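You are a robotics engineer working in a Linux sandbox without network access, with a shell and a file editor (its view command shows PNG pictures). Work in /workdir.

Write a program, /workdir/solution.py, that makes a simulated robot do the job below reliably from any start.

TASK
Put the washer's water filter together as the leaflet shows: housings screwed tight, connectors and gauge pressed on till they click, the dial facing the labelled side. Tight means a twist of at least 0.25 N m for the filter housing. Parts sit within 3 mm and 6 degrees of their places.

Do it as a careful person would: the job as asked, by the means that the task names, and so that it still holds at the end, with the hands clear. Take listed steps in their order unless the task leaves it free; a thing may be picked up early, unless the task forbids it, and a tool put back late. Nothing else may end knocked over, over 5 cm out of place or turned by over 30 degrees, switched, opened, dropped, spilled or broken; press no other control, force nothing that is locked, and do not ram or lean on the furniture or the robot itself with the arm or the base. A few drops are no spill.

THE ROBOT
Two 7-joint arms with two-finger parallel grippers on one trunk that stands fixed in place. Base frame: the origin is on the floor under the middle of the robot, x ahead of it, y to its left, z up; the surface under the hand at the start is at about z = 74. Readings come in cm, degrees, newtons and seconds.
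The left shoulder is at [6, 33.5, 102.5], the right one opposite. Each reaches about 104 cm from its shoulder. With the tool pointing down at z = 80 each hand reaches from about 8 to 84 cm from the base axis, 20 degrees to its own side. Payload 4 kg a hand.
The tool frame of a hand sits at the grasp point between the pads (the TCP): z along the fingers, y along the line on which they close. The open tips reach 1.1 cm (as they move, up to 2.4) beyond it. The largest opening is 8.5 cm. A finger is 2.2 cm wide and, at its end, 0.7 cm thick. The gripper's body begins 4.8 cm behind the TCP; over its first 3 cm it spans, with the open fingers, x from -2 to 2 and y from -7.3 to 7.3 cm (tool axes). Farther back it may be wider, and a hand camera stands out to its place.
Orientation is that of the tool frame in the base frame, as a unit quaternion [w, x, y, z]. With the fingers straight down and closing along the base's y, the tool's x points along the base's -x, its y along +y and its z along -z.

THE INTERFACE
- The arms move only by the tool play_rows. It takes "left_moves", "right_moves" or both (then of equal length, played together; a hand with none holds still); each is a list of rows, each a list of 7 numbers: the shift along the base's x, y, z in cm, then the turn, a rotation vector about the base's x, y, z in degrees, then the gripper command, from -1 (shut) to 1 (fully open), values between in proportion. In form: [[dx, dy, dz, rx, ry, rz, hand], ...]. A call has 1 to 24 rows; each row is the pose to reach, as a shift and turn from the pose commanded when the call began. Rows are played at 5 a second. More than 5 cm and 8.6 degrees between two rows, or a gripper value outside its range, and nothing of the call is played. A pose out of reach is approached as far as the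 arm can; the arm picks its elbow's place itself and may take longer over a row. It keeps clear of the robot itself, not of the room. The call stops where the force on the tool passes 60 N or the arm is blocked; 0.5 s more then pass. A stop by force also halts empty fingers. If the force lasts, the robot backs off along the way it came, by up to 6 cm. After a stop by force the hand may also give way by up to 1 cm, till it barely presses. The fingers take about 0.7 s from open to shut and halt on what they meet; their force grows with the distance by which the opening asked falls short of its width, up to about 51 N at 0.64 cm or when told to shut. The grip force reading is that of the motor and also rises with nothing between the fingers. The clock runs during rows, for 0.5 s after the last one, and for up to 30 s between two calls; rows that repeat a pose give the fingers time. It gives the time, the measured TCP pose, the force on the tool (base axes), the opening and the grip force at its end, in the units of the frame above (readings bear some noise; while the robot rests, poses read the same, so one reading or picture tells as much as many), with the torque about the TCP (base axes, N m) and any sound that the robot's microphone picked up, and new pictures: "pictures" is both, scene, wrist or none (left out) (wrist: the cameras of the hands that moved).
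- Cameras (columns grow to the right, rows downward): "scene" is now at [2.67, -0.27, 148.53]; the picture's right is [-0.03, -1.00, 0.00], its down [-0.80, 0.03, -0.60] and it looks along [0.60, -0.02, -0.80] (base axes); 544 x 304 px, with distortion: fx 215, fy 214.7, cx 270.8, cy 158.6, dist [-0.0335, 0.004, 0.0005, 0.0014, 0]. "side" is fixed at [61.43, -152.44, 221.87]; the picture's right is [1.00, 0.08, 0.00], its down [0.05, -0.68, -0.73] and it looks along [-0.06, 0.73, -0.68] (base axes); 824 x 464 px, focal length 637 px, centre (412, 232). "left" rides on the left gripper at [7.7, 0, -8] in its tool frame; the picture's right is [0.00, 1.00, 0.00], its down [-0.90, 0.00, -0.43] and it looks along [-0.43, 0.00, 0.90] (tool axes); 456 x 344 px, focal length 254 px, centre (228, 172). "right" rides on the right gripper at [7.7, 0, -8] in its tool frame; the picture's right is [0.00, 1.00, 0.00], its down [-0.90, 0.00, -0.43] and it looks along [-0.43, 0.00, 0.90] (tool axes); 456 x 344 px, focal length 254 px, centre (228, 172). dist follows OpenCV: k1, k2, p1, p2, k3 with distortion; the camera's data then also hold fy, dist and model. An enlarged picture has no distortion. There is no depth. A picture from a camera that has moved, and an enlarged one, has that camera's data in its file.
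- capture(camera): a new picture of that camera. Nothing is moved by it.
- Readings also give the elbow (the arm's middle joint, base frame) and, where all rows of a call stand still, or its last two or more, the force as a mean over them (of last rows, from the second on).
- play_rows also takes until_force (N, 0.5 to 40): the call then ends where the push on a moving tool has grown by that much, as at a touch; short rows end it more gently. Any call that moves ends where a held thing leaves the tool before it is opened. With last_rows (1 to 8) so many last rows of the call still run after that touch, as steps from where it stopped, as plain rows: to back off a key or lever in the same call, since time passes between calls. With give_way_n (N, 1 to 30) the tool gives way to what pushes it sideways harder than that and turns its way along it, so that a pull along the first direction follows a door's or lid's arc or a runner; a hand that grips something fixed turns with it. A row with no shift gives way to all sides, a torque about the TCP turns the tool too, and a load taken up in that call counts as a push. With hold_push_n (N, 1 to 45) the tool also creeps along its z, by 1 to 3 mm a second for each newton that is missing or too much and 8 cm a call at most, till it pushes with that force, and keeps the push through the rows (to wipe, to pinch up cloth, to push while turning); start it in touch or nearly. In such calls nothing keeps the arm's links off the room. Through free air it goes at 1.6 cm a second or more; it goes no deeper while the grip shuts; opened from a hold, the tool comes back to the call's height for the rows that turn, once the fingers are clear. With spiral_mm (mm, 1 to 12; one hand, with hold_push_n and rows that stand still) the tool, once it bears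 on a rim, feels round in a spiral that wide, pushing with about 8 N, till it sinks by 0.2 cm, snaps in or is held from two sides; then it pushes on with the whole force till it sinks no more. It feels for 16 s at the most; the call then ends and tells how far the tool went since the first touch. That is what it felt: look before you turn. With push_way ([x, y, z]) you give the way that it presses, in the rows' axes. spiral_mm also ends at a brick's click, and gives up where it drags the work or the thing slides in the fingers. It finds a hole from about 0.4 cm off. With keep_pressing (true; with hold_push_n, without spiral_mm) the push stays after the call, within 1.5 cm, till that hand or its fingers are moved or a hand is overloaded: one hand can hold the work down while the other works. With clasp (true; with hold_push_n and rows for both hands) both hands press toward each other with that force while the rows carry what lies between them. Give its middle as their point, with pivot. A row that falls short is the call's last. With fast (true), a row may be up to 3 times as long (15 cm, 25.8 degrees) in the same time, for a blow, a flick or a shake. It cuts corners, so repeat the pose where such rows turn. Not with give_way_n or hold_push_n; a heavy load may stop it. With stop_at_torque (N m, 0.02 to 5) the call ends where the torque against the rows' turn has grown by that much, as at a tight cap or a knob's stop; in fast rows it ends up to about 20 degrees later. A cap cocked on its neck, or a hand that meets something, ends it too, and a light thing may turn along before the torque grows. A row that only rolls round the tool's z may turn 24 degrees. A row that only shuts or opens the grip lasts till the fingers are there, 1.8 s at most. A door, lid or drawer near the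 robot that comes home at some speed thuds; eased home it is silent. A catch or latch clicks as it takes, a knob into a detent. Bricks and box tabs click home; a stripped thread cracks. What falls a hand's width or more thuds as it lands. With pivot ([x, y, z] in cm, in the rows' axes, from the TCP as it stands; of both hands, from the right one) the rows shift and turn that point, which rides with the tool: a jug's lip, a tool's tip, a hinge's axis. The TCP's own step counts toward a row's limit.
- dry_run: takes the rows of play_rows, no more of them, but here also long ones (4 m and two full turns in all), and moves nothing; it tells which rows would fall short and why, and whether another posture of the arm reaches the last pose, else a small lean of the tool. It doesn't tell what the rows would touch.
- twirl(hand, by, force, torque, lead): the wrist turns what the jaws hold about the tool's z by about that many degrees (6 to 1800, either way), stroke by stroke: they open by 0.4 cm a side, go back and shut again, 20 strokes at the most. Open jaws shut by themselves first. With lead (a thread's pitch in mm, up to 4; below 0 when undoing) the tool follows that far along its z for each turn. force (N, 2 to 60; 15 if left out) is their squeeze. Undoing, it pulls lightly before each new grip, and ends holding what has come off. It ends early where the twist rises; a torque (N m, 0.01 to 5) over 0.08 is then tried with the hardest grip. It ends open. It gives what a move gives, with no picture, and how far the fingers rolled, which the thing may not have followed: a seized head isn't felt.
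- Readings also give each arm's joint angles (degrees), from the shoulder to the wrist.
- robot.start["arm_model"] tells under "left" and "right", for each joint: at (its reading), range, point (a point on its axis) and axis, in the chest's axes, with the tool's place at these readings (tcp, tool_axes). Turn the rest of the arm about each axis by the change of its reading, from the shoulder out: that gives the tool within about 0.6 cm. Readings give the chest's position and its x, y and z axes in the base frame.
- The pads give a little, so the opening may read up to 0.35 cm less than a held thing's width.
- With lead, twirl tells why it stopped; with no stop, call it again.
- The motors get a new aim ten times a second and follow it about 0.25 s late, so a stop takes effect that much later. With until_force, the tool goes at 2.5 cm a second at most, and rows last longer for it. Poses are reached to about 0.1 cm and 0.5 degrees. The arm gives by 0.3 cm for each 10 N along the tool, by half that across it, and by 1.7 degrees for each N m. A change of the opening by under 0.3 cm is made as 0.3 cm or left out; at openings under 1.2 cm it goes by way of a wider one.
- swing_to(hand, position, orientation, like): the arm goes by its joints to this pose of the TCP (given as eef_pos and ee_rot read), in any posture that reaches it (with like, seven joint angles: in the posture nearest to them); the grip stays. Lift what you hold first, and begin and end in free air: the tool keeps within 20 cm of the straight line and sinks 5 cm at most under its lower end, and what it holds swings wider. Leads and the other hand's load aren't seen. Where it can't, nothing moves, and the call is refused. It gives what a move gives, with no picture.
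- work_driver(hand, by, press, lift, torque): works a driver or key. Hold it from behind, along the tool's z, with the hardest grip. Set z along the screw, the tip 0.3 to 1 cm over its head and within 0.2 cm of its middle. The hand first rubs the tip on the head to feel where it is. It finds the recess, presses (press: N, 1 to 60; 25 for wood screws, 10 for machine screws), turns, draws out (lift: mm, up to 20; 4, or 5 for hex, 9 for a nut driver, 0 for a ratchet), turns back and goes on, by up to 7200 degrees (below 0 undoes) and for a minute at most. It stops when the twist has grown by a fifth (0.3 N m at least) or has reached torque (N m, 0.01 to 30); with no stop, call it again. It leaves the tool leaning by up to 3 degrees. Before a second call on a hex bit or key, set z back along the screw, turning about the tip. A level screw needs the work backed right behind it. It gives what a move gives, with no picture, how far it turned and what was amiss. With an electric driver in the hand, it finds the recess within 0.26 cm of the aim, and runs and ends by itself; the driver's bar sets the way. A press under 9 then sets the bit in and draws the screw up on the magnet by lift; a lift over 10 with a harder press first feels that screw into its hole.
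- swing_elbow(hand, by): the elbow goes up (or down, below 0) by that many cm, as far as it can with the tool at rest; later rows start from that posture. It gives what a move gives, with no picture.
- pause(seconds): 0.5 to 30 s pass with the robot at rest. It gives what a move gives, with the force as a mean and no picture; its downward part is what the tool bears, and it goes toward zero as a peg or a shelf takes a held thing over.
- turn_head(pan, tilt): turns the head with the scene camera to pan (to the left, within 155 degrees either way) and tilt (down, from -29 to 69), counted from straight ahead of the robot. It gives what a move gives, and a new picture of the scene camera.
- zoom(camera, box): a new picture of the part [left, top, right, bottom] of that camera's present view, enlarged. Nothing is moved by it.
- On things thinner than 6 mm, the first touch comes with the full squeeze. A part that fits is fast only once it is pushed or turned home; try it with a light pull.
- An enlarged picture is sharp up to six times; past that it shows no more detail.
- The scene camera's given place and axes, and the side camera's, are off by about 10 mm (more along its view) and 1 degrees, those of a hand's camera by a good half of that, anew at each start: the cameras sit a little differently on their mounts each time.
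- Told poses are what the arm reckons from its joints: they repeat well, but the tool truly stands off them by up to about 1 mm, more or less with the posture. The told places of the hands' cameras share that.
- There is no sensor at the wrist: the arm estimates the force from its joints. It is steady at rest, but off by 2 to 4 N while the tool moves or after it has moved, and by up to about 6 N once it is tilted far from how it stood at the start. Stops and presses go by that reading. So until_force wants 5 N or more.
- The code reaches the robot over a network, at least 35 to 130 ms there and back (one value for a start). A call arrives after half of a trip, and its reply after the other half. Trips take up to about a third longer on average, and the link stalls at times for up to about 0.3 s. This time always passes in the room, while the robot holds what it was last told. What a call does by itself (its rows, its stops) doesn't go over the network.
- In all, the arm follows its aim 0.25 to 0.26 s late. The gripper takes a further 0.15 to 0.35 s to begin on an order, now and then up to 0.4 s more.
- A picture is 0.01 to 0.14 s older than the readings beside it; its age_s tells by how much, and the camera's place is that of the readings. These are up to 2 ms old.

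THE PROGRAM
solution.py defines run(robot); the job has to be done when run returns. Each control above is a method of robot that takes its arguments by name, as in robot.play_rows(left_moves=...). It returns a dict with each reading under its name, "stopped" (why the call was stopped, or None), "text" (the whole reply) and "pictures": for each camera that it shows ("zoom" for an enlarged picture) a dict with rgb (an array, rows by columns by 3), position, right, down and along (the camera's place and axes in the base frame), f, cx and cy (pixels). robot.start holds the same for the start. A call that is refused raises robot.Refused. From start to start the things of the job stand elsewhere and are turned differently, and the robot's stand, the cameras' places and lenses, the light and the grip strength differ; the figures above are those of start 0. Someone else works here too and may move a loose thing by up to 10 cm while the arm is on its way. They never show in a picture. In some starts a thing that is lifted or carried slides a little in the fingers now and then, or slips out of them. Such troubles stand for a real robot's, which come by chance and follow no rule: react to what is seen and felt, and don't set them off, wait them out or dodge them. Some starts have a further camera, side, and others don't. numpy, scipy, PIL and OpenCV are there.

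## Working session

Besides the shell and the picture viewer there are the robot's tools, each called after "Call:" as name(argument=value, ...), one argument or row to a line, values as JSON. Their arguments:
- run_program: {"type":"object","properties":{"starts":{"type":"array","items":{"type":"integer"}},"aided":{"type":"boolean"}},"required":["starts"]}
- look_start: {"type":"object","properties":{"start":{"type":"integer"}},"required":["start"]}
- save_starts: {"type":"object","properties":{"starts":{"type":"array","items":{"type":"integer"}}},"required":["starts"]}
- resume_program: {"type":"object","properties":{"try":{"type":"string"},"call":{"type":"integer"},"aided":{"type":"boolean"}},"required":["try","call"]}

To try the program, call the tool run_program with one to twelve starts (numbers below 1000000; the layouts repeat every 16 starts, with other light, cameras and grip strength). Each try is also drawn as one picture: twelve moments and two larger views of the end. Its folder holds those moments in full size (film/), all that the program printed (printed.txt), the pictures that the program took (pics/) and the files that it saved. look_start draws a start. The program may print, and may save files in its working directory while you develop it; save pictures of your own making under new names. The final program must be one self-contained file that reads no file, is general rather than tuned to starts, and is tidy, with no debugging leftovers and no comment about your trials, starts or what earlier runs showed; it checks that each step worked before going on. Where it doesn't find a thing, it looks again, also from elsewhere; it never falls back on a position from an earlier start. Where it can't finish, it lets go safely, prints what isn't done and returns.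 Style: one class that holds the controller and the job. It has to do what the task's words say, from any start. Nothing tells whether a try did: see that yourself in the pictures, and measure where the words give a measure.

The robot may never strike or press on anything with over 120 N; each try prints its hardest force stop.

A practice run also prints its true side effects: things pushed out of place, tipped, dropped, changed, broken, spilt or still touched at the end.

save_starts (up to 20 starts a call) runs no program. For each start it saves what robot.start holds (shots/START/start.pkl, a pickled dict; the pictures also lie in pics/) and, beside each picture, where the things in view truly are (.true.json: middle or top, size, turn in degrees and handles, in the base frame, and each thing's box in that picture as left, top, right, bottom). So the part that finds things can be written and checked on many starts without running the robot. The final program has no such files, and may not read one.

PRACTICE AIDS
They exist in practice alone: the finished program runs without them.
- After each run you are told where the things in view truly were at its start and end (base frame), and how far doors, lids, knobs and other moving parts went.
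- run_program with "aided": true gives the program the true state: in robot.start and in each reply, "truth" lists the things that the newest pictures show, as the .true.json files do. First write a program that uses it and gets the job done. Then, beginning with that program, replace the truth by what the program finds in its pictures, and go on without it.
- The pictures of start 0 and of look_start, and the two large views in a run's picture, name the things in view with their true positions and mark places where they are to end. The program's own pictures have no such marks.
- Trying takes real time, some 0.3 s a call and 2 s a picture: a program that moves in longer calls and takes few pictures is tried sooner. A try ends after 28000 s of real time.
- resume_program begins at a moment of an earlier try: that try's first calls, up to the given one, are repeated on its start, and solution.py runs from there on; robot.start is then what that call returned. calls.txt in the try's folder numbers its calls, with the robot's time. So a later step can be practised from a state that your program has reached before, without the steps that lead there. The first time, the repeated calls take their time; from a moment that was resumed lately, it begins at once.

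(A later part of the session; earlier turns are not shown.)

```bash
cd /workdir && cat src/a_geo.py src/b_things.py
```

```text
"""Puts the washer's water filter together as its leaflet shows.

Lengths are in cm and angles in degrees. A pose is a 4 x 4 matrix; most helpers also take
stacks of them. Everything on the table is modelled by convex pieces, which serve both to
find it in pictures and to keep the hands clear of it.
"""
import re
from types import SimpleNamespace

import cv2
import numpy as np
from scipy.ndimage import gaussian_filter1d
from scipy.optimize import least_squares
from scipy.spatial.transform import Rotation

UP = np.array([0.0, 0.0, 1.0])


# ------------------------------------------------------------------------------------ poses

def shift(x=0.0, y=0.0, z=0.0):
    x, y, z = np.broadcast_arrays(x, y, z)
    pose = np.tile(np.eye(4), x.shape + (1, 1))
    pose[..., :3, 3] = np.stack([x, y, z], -1)
    return pose


def turn(axis, degrees):
    i, j = {'x': (1, 2), 'y': (2, 0), 'z': (0, 1)}[axis]
    angle = np.radians(degrees)
    pose = np.tile(np.eye(4), np.shape(angle) + (1, 1))
    pose[..., i, i] = pose[..., j, j] = np.cos(angle)
    pose[..., j, i], pose[..., i, j] = np.sin(angle), -np.sin(angle)
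    return pose


def twist(six):
    """The pose of a shift followed by a rotation vector."""
    pose = shift(*six[:3])
    pose[:3, :3] = Rotation.from_rotvec(six[3:], degrees=True).as_matrix()
    return pose


def step_between(start, end):
    """The shift and the rotation vector, in base axes, that lead from one pose to another."""
    rotation = Rotation.from_matrix(end[:3, :3] @ start[:3, :3].T)
    return np.r_[end[:3, 3] - start[:3, 3], rotation.as_rotvec(degrees=True)]


def line(start, end, count):
    """Evenly spaced poses after start, up to end."""
    step = step_between(start, end)
    base = shift(*-start[:3, 3]) @ start
    return [shift(*start[:3, 3]) @ twist(step * k / count) @ base for k in range(1, count + 1)]


def row_share(start, end):
    """How many of the longest rows it takes from one pose to another."""
    step = step_between(start, end)
    return max(length(step[:3]) / 4.8, length(step[3:]) / 8.3)


def apply(pose, points):
    return points @ np.swapaxes(pose[..., :3, :3], -1, -2) + pose[..., None, :3, 3]


def place(pose, point):
    return pose[..., :3, :3] @ point + pose[..., :3, 3]


def length(vectors):
    return np.linalg.norm(vectors, axis=-1)


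def unit(vectors):
    return vectors / np.maximum(length(vectors), 1e-9)[..., None]


def tilt(pose):
    """Angle between a pose's z axis and the vertical."""
    return np.degrees(np.arccos(np.clip(pose[..., 2, 2], -1, 1)))


def heading(pose):
    """The turn about the vertical of an upright or downward pose."""
    return np.degrees(np.arctan2(-pose[..., 0, 1], pose[..., 1, 1]))


def pointing_down(yaw, lean=0.0):
    """A tool orientation; with lean, the fingers swing away from the hand camera's side."""
    return turn('z', yaw) @ turn('y', 180.0 - lean)


# ------------------------------------------------------------------------------------- arms

SIDES = {'left': 1, 'right': -1}
SHOULDER = np.array([6.0, 33.0, 102.48])
UPPER_ARM, FOREARM, WRIST_TO_TCP = 42.07, 31.43, 30.95
LINK_OFFSETS = (1.18, -1.3)
JOINT_LOW = np.array([-165, 0, -165, 8, -150, 10, -168])
JOINT_HIGH = np.array([165, 120, 165, 143, 150, 115, 168])
SWIVEL = 22.0           # how far the elbow is held out from its highest place
SWIVEL_PLAY = 14.0      # and by how much it may wander
FULL_OPENING = 8.5
LENS = shift(7.7, 0, -8) @ turn('y', -25.6) @ turn('z', 90)
SIGHT_LINE = np.array([(2.5, 0, -2.2, .5), (4.6, 0, -4.6, .5)])


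def shoulder(hand):
    return SHOULDER * (1, SIDES[hand], 1)


def wrist_offset(hand, poses):
    return poses[..., :3, 3] - WRIST_TO_TCP * poses[..., :3, 2] - shoulder(hand)


def elbow_axes(hand, reach):
    """The directions up and outward, square to the line from shoulder to wrist."""
    along = unit(reach)
    up = unit(UP - along[..., 2:] * along)
    return up, np.cross(up, along) * SIDES[hand]


def zyz(matrix):
    return np.degrees(np.stack([np.arctan2(matrix[..., 1, 2], matrix[..., 0, 2]),
                                np.arccos(np.clip(matrix[..., 2, 2], -1, 1)),
                                np.arctan2(matrix[..., 2, 1], -matrix[..., 2, 0])], -1))


def plain_joints(hand, poses, swivel):
    """Elbow-up inverse kinematics of an arm without sideways offsets; beyond reach joint 4 is 0."""
    reach = wrist_offset(hand, poses)
    span = length(reach)[..., None]
    up, out = elbow_axes(hand, reach)
    near = np.clip((UPPER_ARM ** 2 - FOREARM ** 2 + span ** 2) / (2 * span * UPPER_ARM), -.9999, .9999)
    aside = np.cos(np.radians(swivel)) * up + np.sin(np.radians(swivel)) * out
    z = near * reach / span + np.sqrt(1 - near ** 2) * aside
    x = unit(reach - z * np.sum(reach * z, -1, keepdims=True))
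    upper = np.stack([x, np.cross(z, x), z], -1)
    bend = (span[..., 0] ** 2 - UPPER_ARM ** 2 - FOREARM ** 2) / (2 * UPPER_ARM * FOREARM)
    elbow = np.degrees(np.arccos(np.clip(bend, -1, 1)))
    lower = upper @ turn('y', elbow)[..., :3, :3]
    wrist = np.swapaxes(lower, -1, -2) @ (poses @ turn('z', 180))[..., :3, :3]
    side = SIDES[hand]
    return np.concatenate([zyz(upper) * (-side, 1, side), elbow[..., None], zyz(wrist) * (side, 1, side)], -1)


def pose_for(hand, joints, offsets=LINK_OFFSETS):
    """Forward kinematics."""
    side = SIDES[hand]
    q = np.moveaxis(joints * (-side, 1, side, 1, side, 1, side), -1, 0)
    return (shift(*shoulder(hand)) @ turn('z', q[0]) @ turn('y', q[1]) @ shift(y=side * offsets[0])
            @ turn('z', q[2]) @ shift(z=UPPER_ARM) @ turn('y', q[3]) @ shift(0, side * offsets[1], FOREARM)
            @ turn('z', q[4]) @ turn('y', q[5]) @ turn('z', q[6] + 180) @ shift(z=WRIST_TO_TCP))


def joints_for(hand, poses, swivel=SWIVEL):
    """Inverse kinematics, corrected once for the links' sideways offsets."""
    joints = plain_joints(hand, poses, swivel)
    corrected = poses.copy()
    corrected[..., :3, 3] -= (pose_for(hand, joints) - pose_for(hand, joints, (0, 0)))[..., :3, 3]
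    return plain_joints(hand, corrected, swivel)


def slack(hand, poses):
    """Degrees by which the worst joint stays in its working range, wherever the elbow wanders."""
    joints = np.stack([joints_for(hand, poses, SWIVEL + play) for play in (-SWIVEL_PLAY, SWIVEL_PLAY)])
    off_trunk = 3 * (wrist_offset(hand, poses)[..., 0] - 12)
    return np.minimum(np.minimum(joints - JOINT_LOW, JOINT_HIGH - joints).min(axis=(0, -1)), off_trunk)


def within_reach(hand, poses, margin=1.0):
    """The poses, drawn level toward the shoulder where the arm would be stretched."""
    reach = wrist_offset(hand, poses)
    allowed = np.sqrt(np.maximum((UPPER_ARM + FOREARM - margin) ** 2 - reach[..., 2] ** 2, 0))
    back = unit(reach[..., :2]) * np.maximum(length(reach[..., :2]) - allowed, 0)[..., None]
    return shift(-back[..., 0], -back[..., 1]) @ poses


def standoff(hand, grasps):
    """From where a hand looks at what it is about to take."""
    return within_reach(hand, grasps @ shift(z=-8), 1.5)


def tip_reach(opening):
    """How far the fingertips stand beyond the TCP."""
    return np.sqrt(5.75 ** 2 - (opening / 2 - 0.55) ** 2) - 3.3


def hand_spheres(opening):
    """Spheres (x, y, z, radius) in the tool frame that cover fingers, body, cameras and wrist."""
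    half, tip = opening / 2, tip_reach(opening)
    finger = [(x, half + y, tip - back, 0) for x in (-1.1, -.37, .37, 1.1)
              for back, thick in ((0, .7), (.7, .8), (1.4, 1.15), (2.4, 1.3), (3.5, 1.3)) for y in (0, thick)]
    links = [(x, y, z, 1.1) for x in (-.7, .7)
             for y, z in ((half + 1.1, tip - 4.3), (half + 2.1, tip - 5.6), (half * .6 + 3.7, tip * .5 - 6.3))]
    one_side = np.array(finger + links + [(0, 3, -6.9, 2.1), (0, 5, -9, 2), (6, 3.3, -14, 2.3)])
    middle = [(0, 0, -6.9, 2.1), (0, 0, -10.5, 4.2), (0, 0, -14, 4.4), (0, 0, -19, 4.6), (0, 0, -25, 5.5),
              (0, 0, -31, 6), (8, 0, -8.8, 1.9), (6, 0, -10.5, 1.6), (6, 0, -14, 2.3), (-4.3, 0, -10.5, 2.2)]
    return np.vstack([one_side, one_side * (1, -1, 1, 1), middle])


# ----------------------------------------------------------------------------------- shapes

def turned(profile, colour, at=np.eye(4), core=(0.0, 0.0)):
    """A convex piece: (height, radius) pairs swept round a rectangle of half sides core."""
    profile, core = np.array(profile, float), np.array(core, float)
    angles = (np.arange(48) + .5) * np.pi / 24
    round_ = np.stack([np.cos(angles), np.sin(angles)], -1)
    corners = np.vstack([np.c_[np.sign(round_) * core + radius * round_, np.full(48, z)] for z, radius in profile])
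    corners = apply(at, corners)
    middle = corners.mean(0)
    return SimpleNamespace(profile=profile, core=core, colour=colour, inverse=np.linalg.inv(at), corners=corners,
                           middle=middle, size=length(corners - middle).max())


def post(radius, bottom, top, colour, x=0.0, y=0.0, bevel=0.0):
    return turned([(bottom, radius), (top - bevel - 1e-3, radius), (top, radius - bevel)], colour, shift(x, y))


def block(xs, ys, bottom, top, colour, at=np.eye(4)):
    core = (np.ptp(xs) / 2 - .1, np.ptp(ys) / 2 - .1)
    return turned([(bottom, .1), (top, .1)], colour, at @ shift(np.mean(xs), np.mean(ys)), core)


def grounded(piece):
    """The piece, drawn as it is but solid down into the table."""
    piece.profile[0, 0] = -5
    return piece


def distance_to(piece, points):
    """Signed distance of points, given in the frame of the piece's thing."""
    local = points @ piece.inverse[:3, :3].T + piece.inverse[:3, 3]
    heights, radii = piece.profile.T
    beside = np.abs(local[..., :2]) - piece.core
    across = (length(np.maximum(beside, 0)) + np.minimum(beside.max(-1), 0)
              - np.interp(local[..., 2], heights, radii))
    along = np.maximum(heights[0] - local[..., 2], local[..., 2] - heights[-1])
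    return np.hypot(np.maximum(across, 0), np.maximum(along, 0)) + np.minimum(np.maximum(across, along), 0)


def clearance(poses, spheres, things):
    """For each pose, the least gap (up to 3 cm) between the things and spheres or points that ride on it."""
    points = apply(poses, spheres[:, :3])
    radii = np.broadcast_to(spheres[:, 3:].sum(1), points.shape[:-1])
    gaps = np.full(radii.shape, 3.0)
    for thing in things:
        local = (points - thing.pose[:3, 3]) @ thing.pose[:3, :3]
        near = length(np.maximum(np.abs(local - thing.middle) - thing.half_sides, 0)) - radii < 3
        if near.any():
            nearest = np.min([distance_to(piece, local[near]) for piece in thing.pieces], 0)
            gaps[near] = np.minimum(gaps[near], nearest - radii[near])
    return gaps.min(-1)


def lowest(poses, spheres):
    return (apply(poses, spheres[:, :3])[..., 2] - spheres[:, 3:].sum(1)).min(-1)


# ----------------------------------------------------------------------------------- things
# The manifold's frame has its origin on the table under the middle boss, x away from the
# labelled side and y toward IN. A part's frame has its origin at its foot and z up its axis.

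TABLE = 74.0
WORK_AREA = np.array([[24.0, -60.0], [112.0, 60.0]])
BOSSES = {'sediment': (8.2, 'cream'), 'carbon': (0.0, 'black'), 'resin': (-8.2, 'orange')}
PORTS = {'inlet': (14.6, 'blue'), 'outlet': (-14.6, 'green')}
GAUGE_PORT = -19.2
BOSS_TOP, SPIGOT_TOP, PORT_TOP, GAUGE_PORT_TOP, RACK_TOP = 4.3, 5.8, 5.3, 4.35, 1.2

MANIFOLD = [block((-5.2, 5.2), (-22.5, 18.5), 0, .3, None), block((-3.6, 3.6), (-20.9, 16.9), .3, 2.65, 'dark'),
            block((-3.6, 3.6), (-20.9, 16.9), 2.65, 2.7, 'dark'),
            *(post(2.2, 2.7, BOSS_TOP, 'dark', y=y, bevel=.2) for y, _ in BOSSES.values()),
            *(post(.65, BOSS_TOP, SPIGOT_TOP, colour, y=y, bevel=.2) for y, colour in BOSSES.values()),
            *(post(1.4, 2.7, 3.5, colour, y=y) for y, colour in PORTS.values()),
            *(post(1.03, 3.5, PORT_TOP, 'brass', y=y, bevel=.1) for y, _ in PORTS.values()),
            post(.88, 2.7, GAUGE_PORT_TOP, 'brass', y=GAUGE_PORT, bevel=.1)]
RACK = [block((9.12, 13.86), (-8.45, 18.45), 0, .45, 'wood'),
        block((10.1, 10.68), (-6.6, 16.5), .45, RACK_TOP, 'wood'), block((12.3, 12.88), (-6.6, 16.5), .45, RACK_TOP, 'wood')]
STAND = [block((9.5, 13.5), (-24.1, -11.8), 0, .8, 'wood'),
         post(1.18, .8, 2.05, 'wood', 11.5, -14.8), post(1.0, .8, 2.3, 'wood', 11.5, -20.8)]
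FIXTURES = [grounded(piece) for piece in MANIFOLD + RACK + STAND]
LEAFLET = [block((0, .4), (-21, 21), 0, 30.5, 'white', turn('y', 30))]
SPINS = turn('z', np.arange(0, 360, 15))
FACINGS = turn('z', np.array([0, 180]))
ROUND = turn('z', np.arange(0, 360, 10))


def leanings(angles, count):
    """No turn, and tilts by each of the angles in so many directions."""
    about = turn('z', np.arange(count) * 360 / count)[:, None]
    return np.concatenate([[np.eye(4)], *(about @ turn('y', np.array(angles)) @ np.linalg.inv(about))])


def either_way_up(height):
    return np.concatenate([SPINS, shift(z=height) @ turn('x', 180) @ SPINS])


def fingers(opening):
    """The two fingers, in the tool frame."""
    half, tip = opening / 2, tip_reach(opening)
    return [block((-1.2, 1.2), (side * half, side * (half + thick)), tip - 8, tip - back, None)
            for side in (-1, 1) for back, thick in ((0, .8), (1.2, 1.4), (3.5, 3.5))]


def make_hold(height, lean, depth, width, final=False, at=np.eye(4)):
    """A grasp across a part's axis with the fingertips depth beyond it; a final one can seat the part."""
    pose = at @ shift(z=height) @ pointing_down(0, lean) @ shift(z=depth - tip_reach(width))
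    end_on = abs(unit((pose @ LENS - pose)[:3, 3])[2]) > .9       # the camera then sees little of the part
    return SimpleNamespace(pose=pose, width=width, final=final, cost=6.0 * end_on)


def top_holds(height, depth, width, final_lean):
    return [make_hold(height, lean, depth * np.cos(np.radians(2 * lean)), width, abs(lean) <= final_lean)
            for lean in (0, -15, 15, -30, 30)]


def side_holds(heights, radius, width, final_lean=0, at=np.eye(4)):
    """Grasps of a lying part, as deep as the table allows and less so."""
    holds = []
    for lean in range(45, 136, 15):
        angle = np.radians(lean)
        depth = min(1.2, (radius - .13 - 1.1 * abs(np.cos(angle))) / np.sin(angle))
        holds += [make_hold(height, sign * lean, depth - less, width, lean <= final_lean, at)
                  for height in heights for sign in (1, -1) for less in (0, min(radius / 3, .5))]
    return holds


def end_holds(height, depths):
    """Grasps of a lying part from end to end."""
    return [make_hold(0, 0, depth, height, at=shift(z=height / 2) @ turn('x', 90) @ facing)
            for depth in depths for facing in FACINGS]


def make_thing(name, pieces, key, rests, **more):
    """Something to look for by its key piece's colour; rests are its ways to stand over the origin."""
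    points = np.vstack([piece.corners for piece in pieces])
    return SimpleNamespace(name=name, pieces=pieces, key=key, rests=np.array(rests), pose=None, points=points, misses=[],
                           middle=(points.min(0) + points.max(0)) / 2, half_sides=np.ptp(points, axis=0) / 2, **more)


def make_part(kind, name, pieces, key, holds, y, levels, radius=None, standing=(0,), spins=SPINS, more_rests=()):
    """A part with its seat at y; its foot has the given levels as it enters, first rests and is home."""
    height = max(piece.corners[:, 2].max() for piece in pieces)
    centred = shift(z=-height / 2)
    standing = [shift(z=height / 2) @ turn('y', angle) @ centred for angle in standing]
    lying = list(shift(z=radius) @ ROUND @ turn('y', -90) @ centred) if radius else []
    return make_thing(name, pieces, pieces[key], [*standing, *lying, *more_rests], kind=kind, holds=holds, spins=spins,
                      height=height, entry=levels[0], rest=levels[1], seat=shift(0, y, levels[2]),
                      stands=bool(standing), lying=np.reshape(lying[::3], (-1, 4, 4)), seated=False)


def ring(name, y):
    pieces = [turned([(0, 2.5), (.07, 2.68), (.25, 2.75), (.43, 2.68), (.5, 2.5)], 'red'), post(2.25, .24, .26, None)]
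    holds = [make_hold(0, 0, .16, .77, True, shift(0, 2.36, .25) @ facing) for facing in FACINGS]
    return make_part('ring', f'sealing ring of the {name} stage', pieces, 0, holds, y, (SPIGOT_TOP, BOSS_TOP, 2.65))


def cartridge(name, y, colour):
    pieces = [post(1.89, 0, .5, 'grey'), post(1.87, .5, 7.5, colour), post(1.89, 7.5, 8, 'grey', bevel=.1)]
    holds = top_holds(6.9, 1.0, 3.78, 30) + side_holds([6.2], 1.89, 3.78, 45) + end_holds(8.0, (0, .6))
    return make_part('cartridge', f'{name} cartridge', pieces, 1, holds, y, (SPIGOT_TOP, BOSS_TOP, BOSS_TOP), 1.89,
                     spins=either_way_up(8))


def housing(name, y):
    pieces = [post(2.83, 0, 1.88, 'white'), turned([(1.9, 2.28), (2.7, 2.58), (9.35, 2.58), (9.65, 2.28)], 'teal'),
              post(2.8, 1.88, 1.9, 'white')]
    holds = top_holds(8.4, .8, 5.17, 0) + side_holds([5.8], 2.65, 5.17)
    return make_part('housing', f'housing of the {name} stage', pieces, 1, holds, y, (BOSS_TOP + 8, 3.95, 3.2), 2.76, (0, 180))


def strainer(y):
    pieces = [turned([(0, .6), (.1, .7), (.35, .7)], 'yellow'), post(.63, .35, 2.85, None),
              post(.7, 2.85, 3.2, 'yellow', bevel=.1)]
    holds = top_holds(2.65, .35, 1.35, 15) + side_holds([1.6], .7, 1.35) + end_holds(3.2, (0, .4))
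    return make_part('strainer', 'strainer', pieces, 2, holds, y, (PORT_TOP, 3.5, 3.5), .7, spins=either_way_up(3.2))


def connector(name, y, colour):
    pieces = [turned([(0, 1.38), (3.5, 1.38), (3.8, 1.09)], colour), post(.65, 3.8, 6, colour, bevel=.1)]
    holds = top_holds(5.1, .9, 1.28, 0) + side_holds([2.2], 1.38, 2.76) + end_holds(6.0, (.6, .9))
    return make_part('connector', f'{name} connector', pieces, 0, holds, y, (PORT_TOP + 1.4, PORT_TOP - .3, 3.5), 1.38)


def gauge():
    """Its dial faces along -x."""
    case = [[(-1.0, 2.1), (.77, 2.1), (.92, 1.95)], [(-1.0, 2.0), (-.99, 2.0)], [(.91, 1.97), (.92, 1.97)]]
    pieces = [turned([(0, .4), (.1, .49), (1.6, .49)], 'brass'), post(.76, 1.6, 2.6, 'brass'),
              *(turned(profile, None, shift(z=4.6) @ turn('y', 90)) for profile in case)]
    centre = shift(z=4.6)
    holds = top_holds(4.6, .8, 4.19, 30)
    for angle in (0, -40, 40):
        holds += side_holds([0], .98, 4.19, 0 if angle else 60, centre @ turn('x', angle))
    holds += [make_hold(0, lean, .5, 1.98, abs(lean) <= 60, centre @ turn('z', 90)) for lean in range(-75, 76, 15)]
    on_rim = shift(z=2.1) @ ROUND @ turn('x', 69) @ np.linalg.inv(centre)
    return make_part('gauge', 'gauge', pieces, 1, holds, GAUGE_PORT, (GAUGE_PORT_TOP, 2.85, 2.75), .98, (), FACINGS, on_rim)


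def misses_at(thing, pose):
    """How often a hand has come away empty from that place."""
    return sum(length(place(pose - missed, thing.middle)) < 2 for missed in thing.misses)


def parts_in_order():
    """The parts, in the order of the leaflet's steps."""
    return [*(ring(name, y) for name, (y, _) in BOSSES.items()),
            *(cartridge(name, y, colour) for name, (y, colour) in BOSSES.items()),
            *(housing(name, y) for name, (y, _) in BOSSES.items()), strainer(PORTS['inlet'][0]),
            *(connector(name, y, colour) for name, (y, colour) in PORTS.items()), gauge()]
```

```bash
cd /workdir && cat src/c_sight.py
```

```text
# ------------------------------------------------------------------------------------ sight
# A view holds a picture in multiples of the table's colour, which takes out exposure and
# colour cast. A colour is the mean and spread of log(red/green), log(blue/green), log(green).

COLOURS = {
    'table': ((0.0, 0.0, -.08), (.025, .045, .25)),
    'wood': ((.11, -.15, -.25), (.05, .08, .35)),
    'dark': ((-.08, .16, -.85), (.05, .08, .35)),
    'black': ((-.04, .1, -1.35), (.06, .09, .28)),
    'white': ((-.055, .11, .05), (.035, .06, .25)),
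    'cream': ((-.04, .09, -.06), (.035, .06, .22)),
    'grey': ((-.085, .17, -.15), (.04, .06, .35)),
    'teal': ((-.21, .15, -.3), (.05, .06, .2)),
    'red': ((.74, .03, -.85), (.12, .08, .3)),
    'orange': ((.33, -.63, -.55), (.06, .17, .3)),
    'yellow': ((.04, -.54, .05), (.04, .16, .22)),
    'brass': ((.15, -.57, -.5), (.06, .2, .45)),
    'green': ((-.52, -.28, -.3), (.11, .11, .35)),
    'blue': ((-.46, .59, -.55), (.12, .1, .35))}
LIKENESS, SURE_LIKENESS = .5, .72
CONTRASTS = np.array([[.25, 1.0, .5], [.25, -1.0, .5], [.25, 0.0, -1.0]], np.float32)


def camera_pose(picture):
    pose = shift(*picture['position'])
    pose[:3, :3] = Rotation.from_matrix(np.array([picture[axis] for axis in ('right', 'down', 'along')]).T).as_matrix()
    return pose


def make_view(picture, camera, things):
    """The view of an undistorted picture, taken from the given camera pose."""
    view = SimpleNamespace(camera=camera, focal=picture['f'], centre=np.array([picture['cx'], picture['cy']]) - .5,
                           rgb=picture['rgb'].astype(np.float32), hidden=np.zeros(picture['rgb'].shape[:2], bool))
    pixels = np.argwhere(~cover(view, things))[::23]
    bare = pixels[in_work_area(on_level(view, pixels[:, ::-1], TABLE))]
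    view.rgb /= np.median(view.rgb[tuple((bare if len(bare) > 50 else pixels).T)], 0) + 1e-3
    return view


def in_work_area(places):
    return np.all((places[..., :2] > WORK_AREA[0]) & (places[..., :2] < WORK_AREA[1]), -1)


def project(view, points):
    local = (points - view.camera[:3, 3]) @ view.camera[:3, :3]
    return local[..., :2] / np.maximum(local[..., 2:], 1.0) * view.focal + view.centre


def on_level(view, pixels, height):
    """Where the pixels' rays meet a level plane."""
    rays = np.insert((pixels - view.centre) / view.focal, 2, 1, -1) @ view.camera[:3, :3].T
    return view.camera[:3, 3] + rays * (height - view.camera[2, 3]) / np.minimum(rays[..., 2:], -.05)


def set_on(view, thing, pose, level):
    """The pose, slid along its line of sight till the thing's lowest point is on the level."""
    middle = place(pose, thing.middle)
    return shift(*on_level(view, project(view, middle), middle[2] + level - lowest(pose, thing.points)) - middle) @ pose


def pixels_per_cm(view, point):
    return view.focal / max((point - view.camera[:3, 3]) @ view.camera[:3, 2], 1.0)


def reframe(view, corner, size, scale):
    """The view's picture from a corner on, scaled; what lies outside it counts as hidden."""
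    warp = np.c_[np.eye(2), -np.asarray(corner)] * scale
    rgb = cv2.GaussianBlur(view.rgb, (0, 0), .45 / scale) if scale < .8 else view.rgb
    size = tuple(int(side) for side in size)
    return SimpleNamespace(camera=view.camera, focal=view.focal * scale, centre=(view.centre - corner) * scale,
                           rgb=cv2.warpAffine(rgb, warp, size, borderMode=cv2.BORDER_REPLICATE),
                           hidden=cv2.warpAffine(view.hidden.astype(np.uint8), warp, size, borderValue=1) > 0)


def close_up(view, pieces, poses, margin, scale):
    """The part of the view that shows the pieces at any of the poses, with a margin in pixels."""
    corners = np.vstack([piece.corners[::4] for piece in pieces])
    pixels = project(view, apply(np.array(poses), corners)).reshape(-1, 2).clip(0, view.hidden.shape[::-1])
    corner = np.floor(pixels.min(0) - margin)
    return reframe(view, corner, (pixels.max(0) + margin - corner) * scale + 1, scale)


def draw(view, pieces, pose):
    """Numbers each pixel by the piece that shows there, from 1; also gives the corners on each outline."""
    eye = (view.camera[:3, 3] - pose[:3, 3]) @ pose[:3, :3]
    depths = [abs(piece.middle[2] - eye[2]) + 1e-4 * length(piece.middle - eye) for piece in pieces]
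    labels, outlines = np.zeros(view.hidden.shape, np.uint8), {}
    for k in np.argsort(depths)[::-1].tolist():
        pixels = project(view, apply(pose, pieces[k].corners))
        hull = cv2.convexHull(pixels.astype(np.float32), returnPoints=False)[:, 0]
        cv2.fillConvexPoly(labels, np.round(pixels[hull] * 16).astype(np.int32), k + 1, shift=4)
        outlines[k] = pieces[k].corners[hull]
    return labels, outlines


def cover(view, things):
    """The pixels on or next to the things."""
    labels = np.zeros(view.hidden.shape, np.uint8)
    for thing in things:
        labels |= draw(view, thing.pieces, thing.pose)[0]
    return cv2.dilate(labels, np.ones((5, 5))) > 0


def masked(view, things):
    return SimpleNamespace(**{**vars(view), 'hidden': view.hidden | cover(view, things)})


def in_front_of(view, things, point):
    """The things that are not plainly farther from the camera than the point, seen from above."""
    away = length((point - view.camera[:3, 3])[:2])
    return [thing for thing in things
            if not 1 < length((place(thing.pose, thing.middle) - point)[:2])
            or length((place(thing.pose, thing.middle) - view.camera[:3, 3])[:2]) < away + 2]


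def colour_misses(rgb, colours):
    """One channel for each colour: the square of how many spreads a pixel lies off it."""
    red, green, blue = np.moveaxis(np.log((rgb + .06) / 1.06), -1, 0)
    shade = np.stack([red - green, blue - green, green], -1)
    means, spreads = np.array([COLOURS[name] for name in colours], np.float32).transpose(1, 0, 2)
    return np.sum(((shade[..., None, :] - means) / spreads) ** 2, -1)


def colour_chances(view, colours):
    """One channel for each colour: how likely a pixel is to show it rather than the table or wood."""
    fits = (1 + colour_misses(view.rgb, ('table', 'wood', *colours)) / 6) ** -5
    return fits[..., 2:] / (fits[..., 2:] + fits[..., :1] + fits[..., 1:2] + 2e-3) * ~view.hidden[..., None]


def colours_of(pieces):
    return sorted({piece.colour for piece in pieces} - {None})


def edge_directions(channels, sharp):
    """Twice the direction of the edge at each pixel, as a vector no longer than 1."""
    across, down = (cv2.Sobel(channels, cv2.CV_32F, *order) / 8 for order in ((1, 0), (0, 1)))
    doubled = np.stack([np.sum(across ** 2 - down ** 2, -1), 2 * np.sum(across * down, -1)], -1)
    return doubled / (np.sum(across ** 2 + down ** 2, -1, keepdims=True) + sharp ** 2)


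def outline(view, pieces, pose):
    """Visible points on the pieces' outlines, in the thing's frame, with their outward normals in the picture."""
    labels, outlines = draw(view, pieces, pose)
    labels[view.hidden] = 0
    labels[[0, 1, -2, -1]] = labels[:, [0, 1, -2, -1]] = 0
    points, normals = [], []
    for k, corners in outlines.items():
        corners = np.vstack([corners, corners[:1]])
        sides = np.diff(project(view, apply(pose, corners)), axis=0)
        run = np.r_[0, np.cumsum(length(sides))]
        stations = np.linspace(0, run[-1], int(np.clip(run[-1] / 3, 12, 150)), endpoint=False)
        along = np.stack([np.interp(stations, run, column) for column in corners.T], -1)
        outward = unit(sides)[np.searchsorted(run[:-1], stations, 'right') - 1, ::-1] * (1, -1)
        inside = np.round(project(view, apply(pose, along)) - outward).astype(int)
        visible = labels[tuple(np.clip(inside[:, ::-1], 0, np.array(labels.shape) - 1).T)] == k + 1
        points.append(along[visible])
        normals.append(outward[visible])
    return np.vstack(points), np.vstack(normals)


def nearest_edges(channels, pixels, normals, width):
    """How far along its normal each pixel's best edge lies, and how much that edge is to be trusted.

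    The last channel tells where the thing's colours are; an edge at which they end is preferred.
    """
    offsets = np.arange(-width - 1.5, width + 1.6, .5)
    places = pixels[:, None] + normals[:, None] * offsets[:, None]
    sideways = normals[:, None, ::-1] * (1, -1)
    profile = sum(cv2.remap(channels, (places + k * sideways).astype(np.float32), None, cv2.INTER_LINEAR,
                            borderMode=cv2.BORDER_REPLICATE) for k in (-1, 0, 1)) / 3
    slope = 2 * length(gaussian_filter1d(profile[..., :3], 1.3, axis=1, order=1, mode='nearest'))
    ending = np.maximum(-gaussian_filter1d(profile[..., 3], 3, axis=1, order=1, mode='nearest'), 0)[:, 1:-1]
    before, here, after = slope[:, :-2], slope[:, 1:-1], slope[:, 2:]
    peaks = (np.sqrt(here) * (1 + 15 * ending) * np.exp(-(offsets[1:-1] / width) ** 2)
             * ((here >= before) & (here >= after)))
    best = np.arange(len(pixels)), peaks.argmax(1)
    fraction = (before - after)[best] / np.minimum((before - 2 * here + after)[best], -1e-6)
    return offsets[1:-1][best[1]] + .25 * fraction.clip(-1, 1), np.minimum(here[best] / .04, 1) * (peaks[best] > 0)


def fit(view, pieces, pose, frame, play, widest=.4):
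    """Moves a pose till its outlines lie on the picture's edges; play is its freedom in the given frame."""
    scale = pixels_per_cm(view, frame[:3, 3])
    view = close_up(view, pieces, [pose], 2 * scale, 1)
    channels = np.dstack([view.rgb @ CONTRASTS, colour_chances(view, colours_of(pieces)).max(-1)])
    inner, change = np.linalg.inv(frame) @ pose, np.zeros(6)
    for width in np.geomspace(widest, widest / 4, 6):
        pose = frame @ twist(change) @ inner
        points, normals = outline(view, pieces, pose)
        if len(points) < 12:
            break
        pixels = project(view, apply(pose, points))
        reach = max(width * scale, 1.5)
        offsets, trust = nearest_edges(channels, pixels, normals, reach)
        slopes = np.stack([np.sum((project(view, apply(frame @ twist(change + nudge) @ inner, points)) - pixels)
                                  * normals, -1) for nudge in np.eye(6) * 1e-3], -1) * 1e3
        step, prior = np.zeros(6), 1 / np.square(play)
        for _ in range(8):
            weights = trust / (1 + ((offsets - slopes @ step) / (reach / 3)) ** 2) / (.05 * scale + .5) ** 2
            step = np.linalg.solve(slopes.T * weights @ slopes + np.diag(prior),
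                                   slopes.T * weights @ offsets - prior * change)
        change = change + step
    return frame @ twist(change) @ inner


def edge_marks(view, pieces, pose):
    """For points along the pieces' visible outline, from 0 to 1: how plainly the picture has an edge there."""
    view = close_up(view, pieces, [pose], 8, 1)
    points, normals = outline(view, pieces, pose)
    if len(points) < 12:
        return np.zeros(1)
    places = project(view, apply(pose, points))[:, None] + normals[:, None] * np.array([[-.7], [0], [.7]])
    edges = cv2.remap(edge_directions(view.rgb @ CONTRASTS, .015), places.astype(np.float32), None, cv2.INTER_LINEAR)
    doubled = np.c_[normals[:, 0] ** 2 - normals[:, 1] ** 2, 2 * normals.prod(1)]
    return np.sum(edges * doubled[:, None], -1).max(1).clip(0, 1) ** 2


def agreement(view, pieces, pose):
    return edge_marks(view, pieces, pose).mean()


def line_of_sight(view, point):
    """A frame at the point whose z runs along the camera's ray."""
    z = unit(point - view.camera[:3, 3])
    y = unit(np.cross(z, view.camera[:3, 0]))
    frame = shift(*point)
    frame[:3, :3] = np.stack([np.cross(y, z), y, z], -1)
    return frame


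def extent(pieces):
    """The middle of a thing and its radius about that."""
    corners = np.vstack([piece.corners for piece in pieces])
    middle = (corners.min(0) + corners.max(0)) / 2
    return middle, length(corners - middle).max()


def stencil(view, pieces, pose, colours):
    """Weights on edge directions and colour chances that add up to about 1 where the pieces show."""
    labels = draw(view, pieces, pose)[0]
    left, top, width, height = cv2.boundingRect(cv2.dilate(labels, np.ones((7, 7))))
    box = np.s_[top:top + height, left:left + width]
    labels, shown = labels[box], ~view.hidden[box]
    if np.count_nonzero(labels * shown) <= np.count_nonzero(labels) / 4:
        return None, None
    around = (cv2.dilate(labels, np.ones((7, 7))) > 0) & (labels == 0) & shown
    areas = np.array([[piece.colour == colour for colour in colours] for piece in pieces])[labels - (labels > 0)]
    areas &= labels[..., None] > 0
    lines = edge_directions(cv2.GaussianBlur(np.dstack([labels > 0, areas]).astype(np.float32), (0, 0), .6), .2)
    lines, areas = lines * shown[..., None], areas * shown[..., None]
    sizes = areas.sum((0, 1)) + 1e-3
    patches = (areas / sizes - .7 * around[..., None] / (around.sum() + 1)) * np.sqrt(sizes) / np.sqrt(sizes).sum()
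    return (left, top), np.dstack([lines / (length(lines).sum() + 1e-3), patches]).astype(np.float32) * .6


def search(view, pieces, poses, span):
    """Slides each pose level by up to span; gives the best likeness to the picture and its pose."""
    middle, radius = extent(pieces)
    fineness = max(24 / radius, 4)
    scale, slide = fineness / pixels_per_cm(view, place(poses[0], middle)), int(span * fineness)
    window, colours = close_up(view, pieces, poses, (slide + 6) / scale, scale), colours_of(pieces)
    edges = edge_directions(window.rgb @ CONTRASTS, .02) * ~window.hidden[..., None]
    seen = np.pad(np.dstack([edges, colour_chances(window, colours)]), ((slide, slide), (slide, slide), (0, 0)))
    best = -1.0, poses[0]
    for pose in poses:
        corner, weights = stencil(window, pieces, pose, colours)
        if corner is None:
            continue
        patch = seen[corner[1]:, corner[0]:][:weights.shape[0] + 2 * slide, :weights.shape[1] + 2 * slide]
        scores = sum(cv2.matchTemplate(patch[..., k], weights[..., k], cv2.TM_CCORR) for k in range(seen.shape[2]))
        _, score, _, peak = cv2.minMaxLoc(scores)
        if score > best[0]:
            here = place(pose, middle)
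            best = score, shift(*on_level(window, project(window, here) + peak - slide, here[2]) - here) @ pose
    return best


def colour_fault(view, pieces, pose):
    """By how many spreads the worst of the pieces' colours is missed, even by its truer pixels."""
    view = close_up(view, pieces, [pose], 2, 1)
    labels, faults = draw(view, pieces, pose)[0] * ~view.hidden, [0.0]
    for colour in colours_of(pieces):
        area = np.isin(labels, [k + 1 for k, piece in enumerate(pieces) if piece.colour == colour])
        if area.sum() > 25:
            faults.append(np.percentile(colour_misses(view.rgb[area], [colour]), 35))
    return np.sqrt(max(faults))


def rating(view, pieces, pose):
    """How well the picture bears out a pose, in colours and in edges; about 0.9 where it is plain to see."""
    doubt = .15 * max(colour_fault(view, pieces, pose) - 2, 0) ** 2
    return (search(view, pieces, [pose], 0)[0] + agreement(view, pieces, pose)) / 2 - doubt


def blobs(view, wanted, known):
    """Pixels at which the colour of a thing's key piece gathers over the work area, the likeliest first."""
    fineness = min(3, 15 / wanted.key.size)
    scale, size = fineness / pixels_per_cm(view, on_level(view, view.centre, TABLE)), fineness * wanted.key.size
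    small = reframe(view, np.zeros(2), np.array(view.hidden.shape[::-1]) * scale, scale)
    places = on_level(small, np.indices(small.hidden.shape[::-1]).T, TABLE + wanted.middle[2])
    chance = colour_chances(small, [wanted.key.colour])[..., 0] ** 2
    chance *= in_work_area(places) * (1 - .8 * cover(small, known))
    near, far = (cv2.GaussianBlur(chance, (0, 0), k * size, borderType=cv2.BORDER_CONSTANT) for k in (.85, 1.7))
    heights = near - .7 * far
    for _ in range(8):
        _, height, _, peak = cv2.minMaxLoc(heights)
        if height > .005:
            yield np.array(peak) / scale
        cv2.circle(heights, peak, int(1.3 * size + 2), 0, -1)


def dial_marks(view, pose):
    """The share of dark marks on the gauge's face toward the camera: a tenth on the dial, none on the back."""
    side = np.sign((view.camera[:3, 3] - pose[:3, 3]) @ pose[:3, 0])
    face = np.dstack([np.full((33, 33), .95 * side), *np.mgrid[-1.6:1.61:.1, 3:6.21:.1]])
    pixels = project(view, apply(pose, face)).astype(np.float32)
    shades = cv2.remap(view.rgb[..., 1], pixels, None, cv2.INTER_LINEAR)
    darker = 1 - shades / (cv2.medianBlur(cv2.medianBlur(shades, 5), 5) + 1e-3)
    return np.mean(darker[length(face[..., 1:] - (0, 4.6)) < 1.6] > .12)


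def mosaic(views):
    """One view out of several that were taken from the same place."""
    focal, centre, size = 830, np.array([760, 220]), (1520, 600)
    tiles = [reframe(view, view.centre - centre * view.focal / focal, size, focal / view.focal) for view in views]
    weights = np.array([cv2.distanceTransform(np.uint8(~tile.hidden), cv2.DIST_L1, 3) for tile in tiles]) + 1e-4
    rgb = sum(tile.rgb * weight[..., None] for tile, weight in zip(tiles, weights / weights.sum(0)))
    return SimpleNamespace(camera=views[0].camera, focal=focal, centre=centre, rgb=rgb, hidden=weights.max(0) < 1)


def calibrate(sightings):
    """A hand camera's mounting error and the manifold's pose, from pairs of told camera pose and pose seen from it."""
    def misfit(values):
        error, manifold = twist(values[:6]), twist(np.r_[values[6:9], 0, 0, values[9]])
        misses = []
        for told, seen in sightings:
            looked_at = told[:3, 3] + told[:3, 2] * (seen[2, 3] - told[2, 3]) / told[2, 2]
            around = looked_at + 6 * np.vstack([np.eye(3)[:2], -np.eye(3)[:2]])
            misses.append(apply(told @ error @ np.linalg.inv(told) @ seen @ np.linalg.inv(manifold), around) - around)
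        return np.r_[np.ravel(misses) / .1, values[:6], (values[8] - TABLE) / .1]
    start = np.r_[np.zeros(6), step_between(np.eye(4), sightings[0][1])[[0, 1, 2, 5]]]
    result = least_squares(misfit, start, loss='soft_l1')
    return twist(result.x[:6]), twist(np.r_[result.x[6:9], 0, 0, result.x[9]]), np.abs(result.fun[:-7]).max() * .1
```

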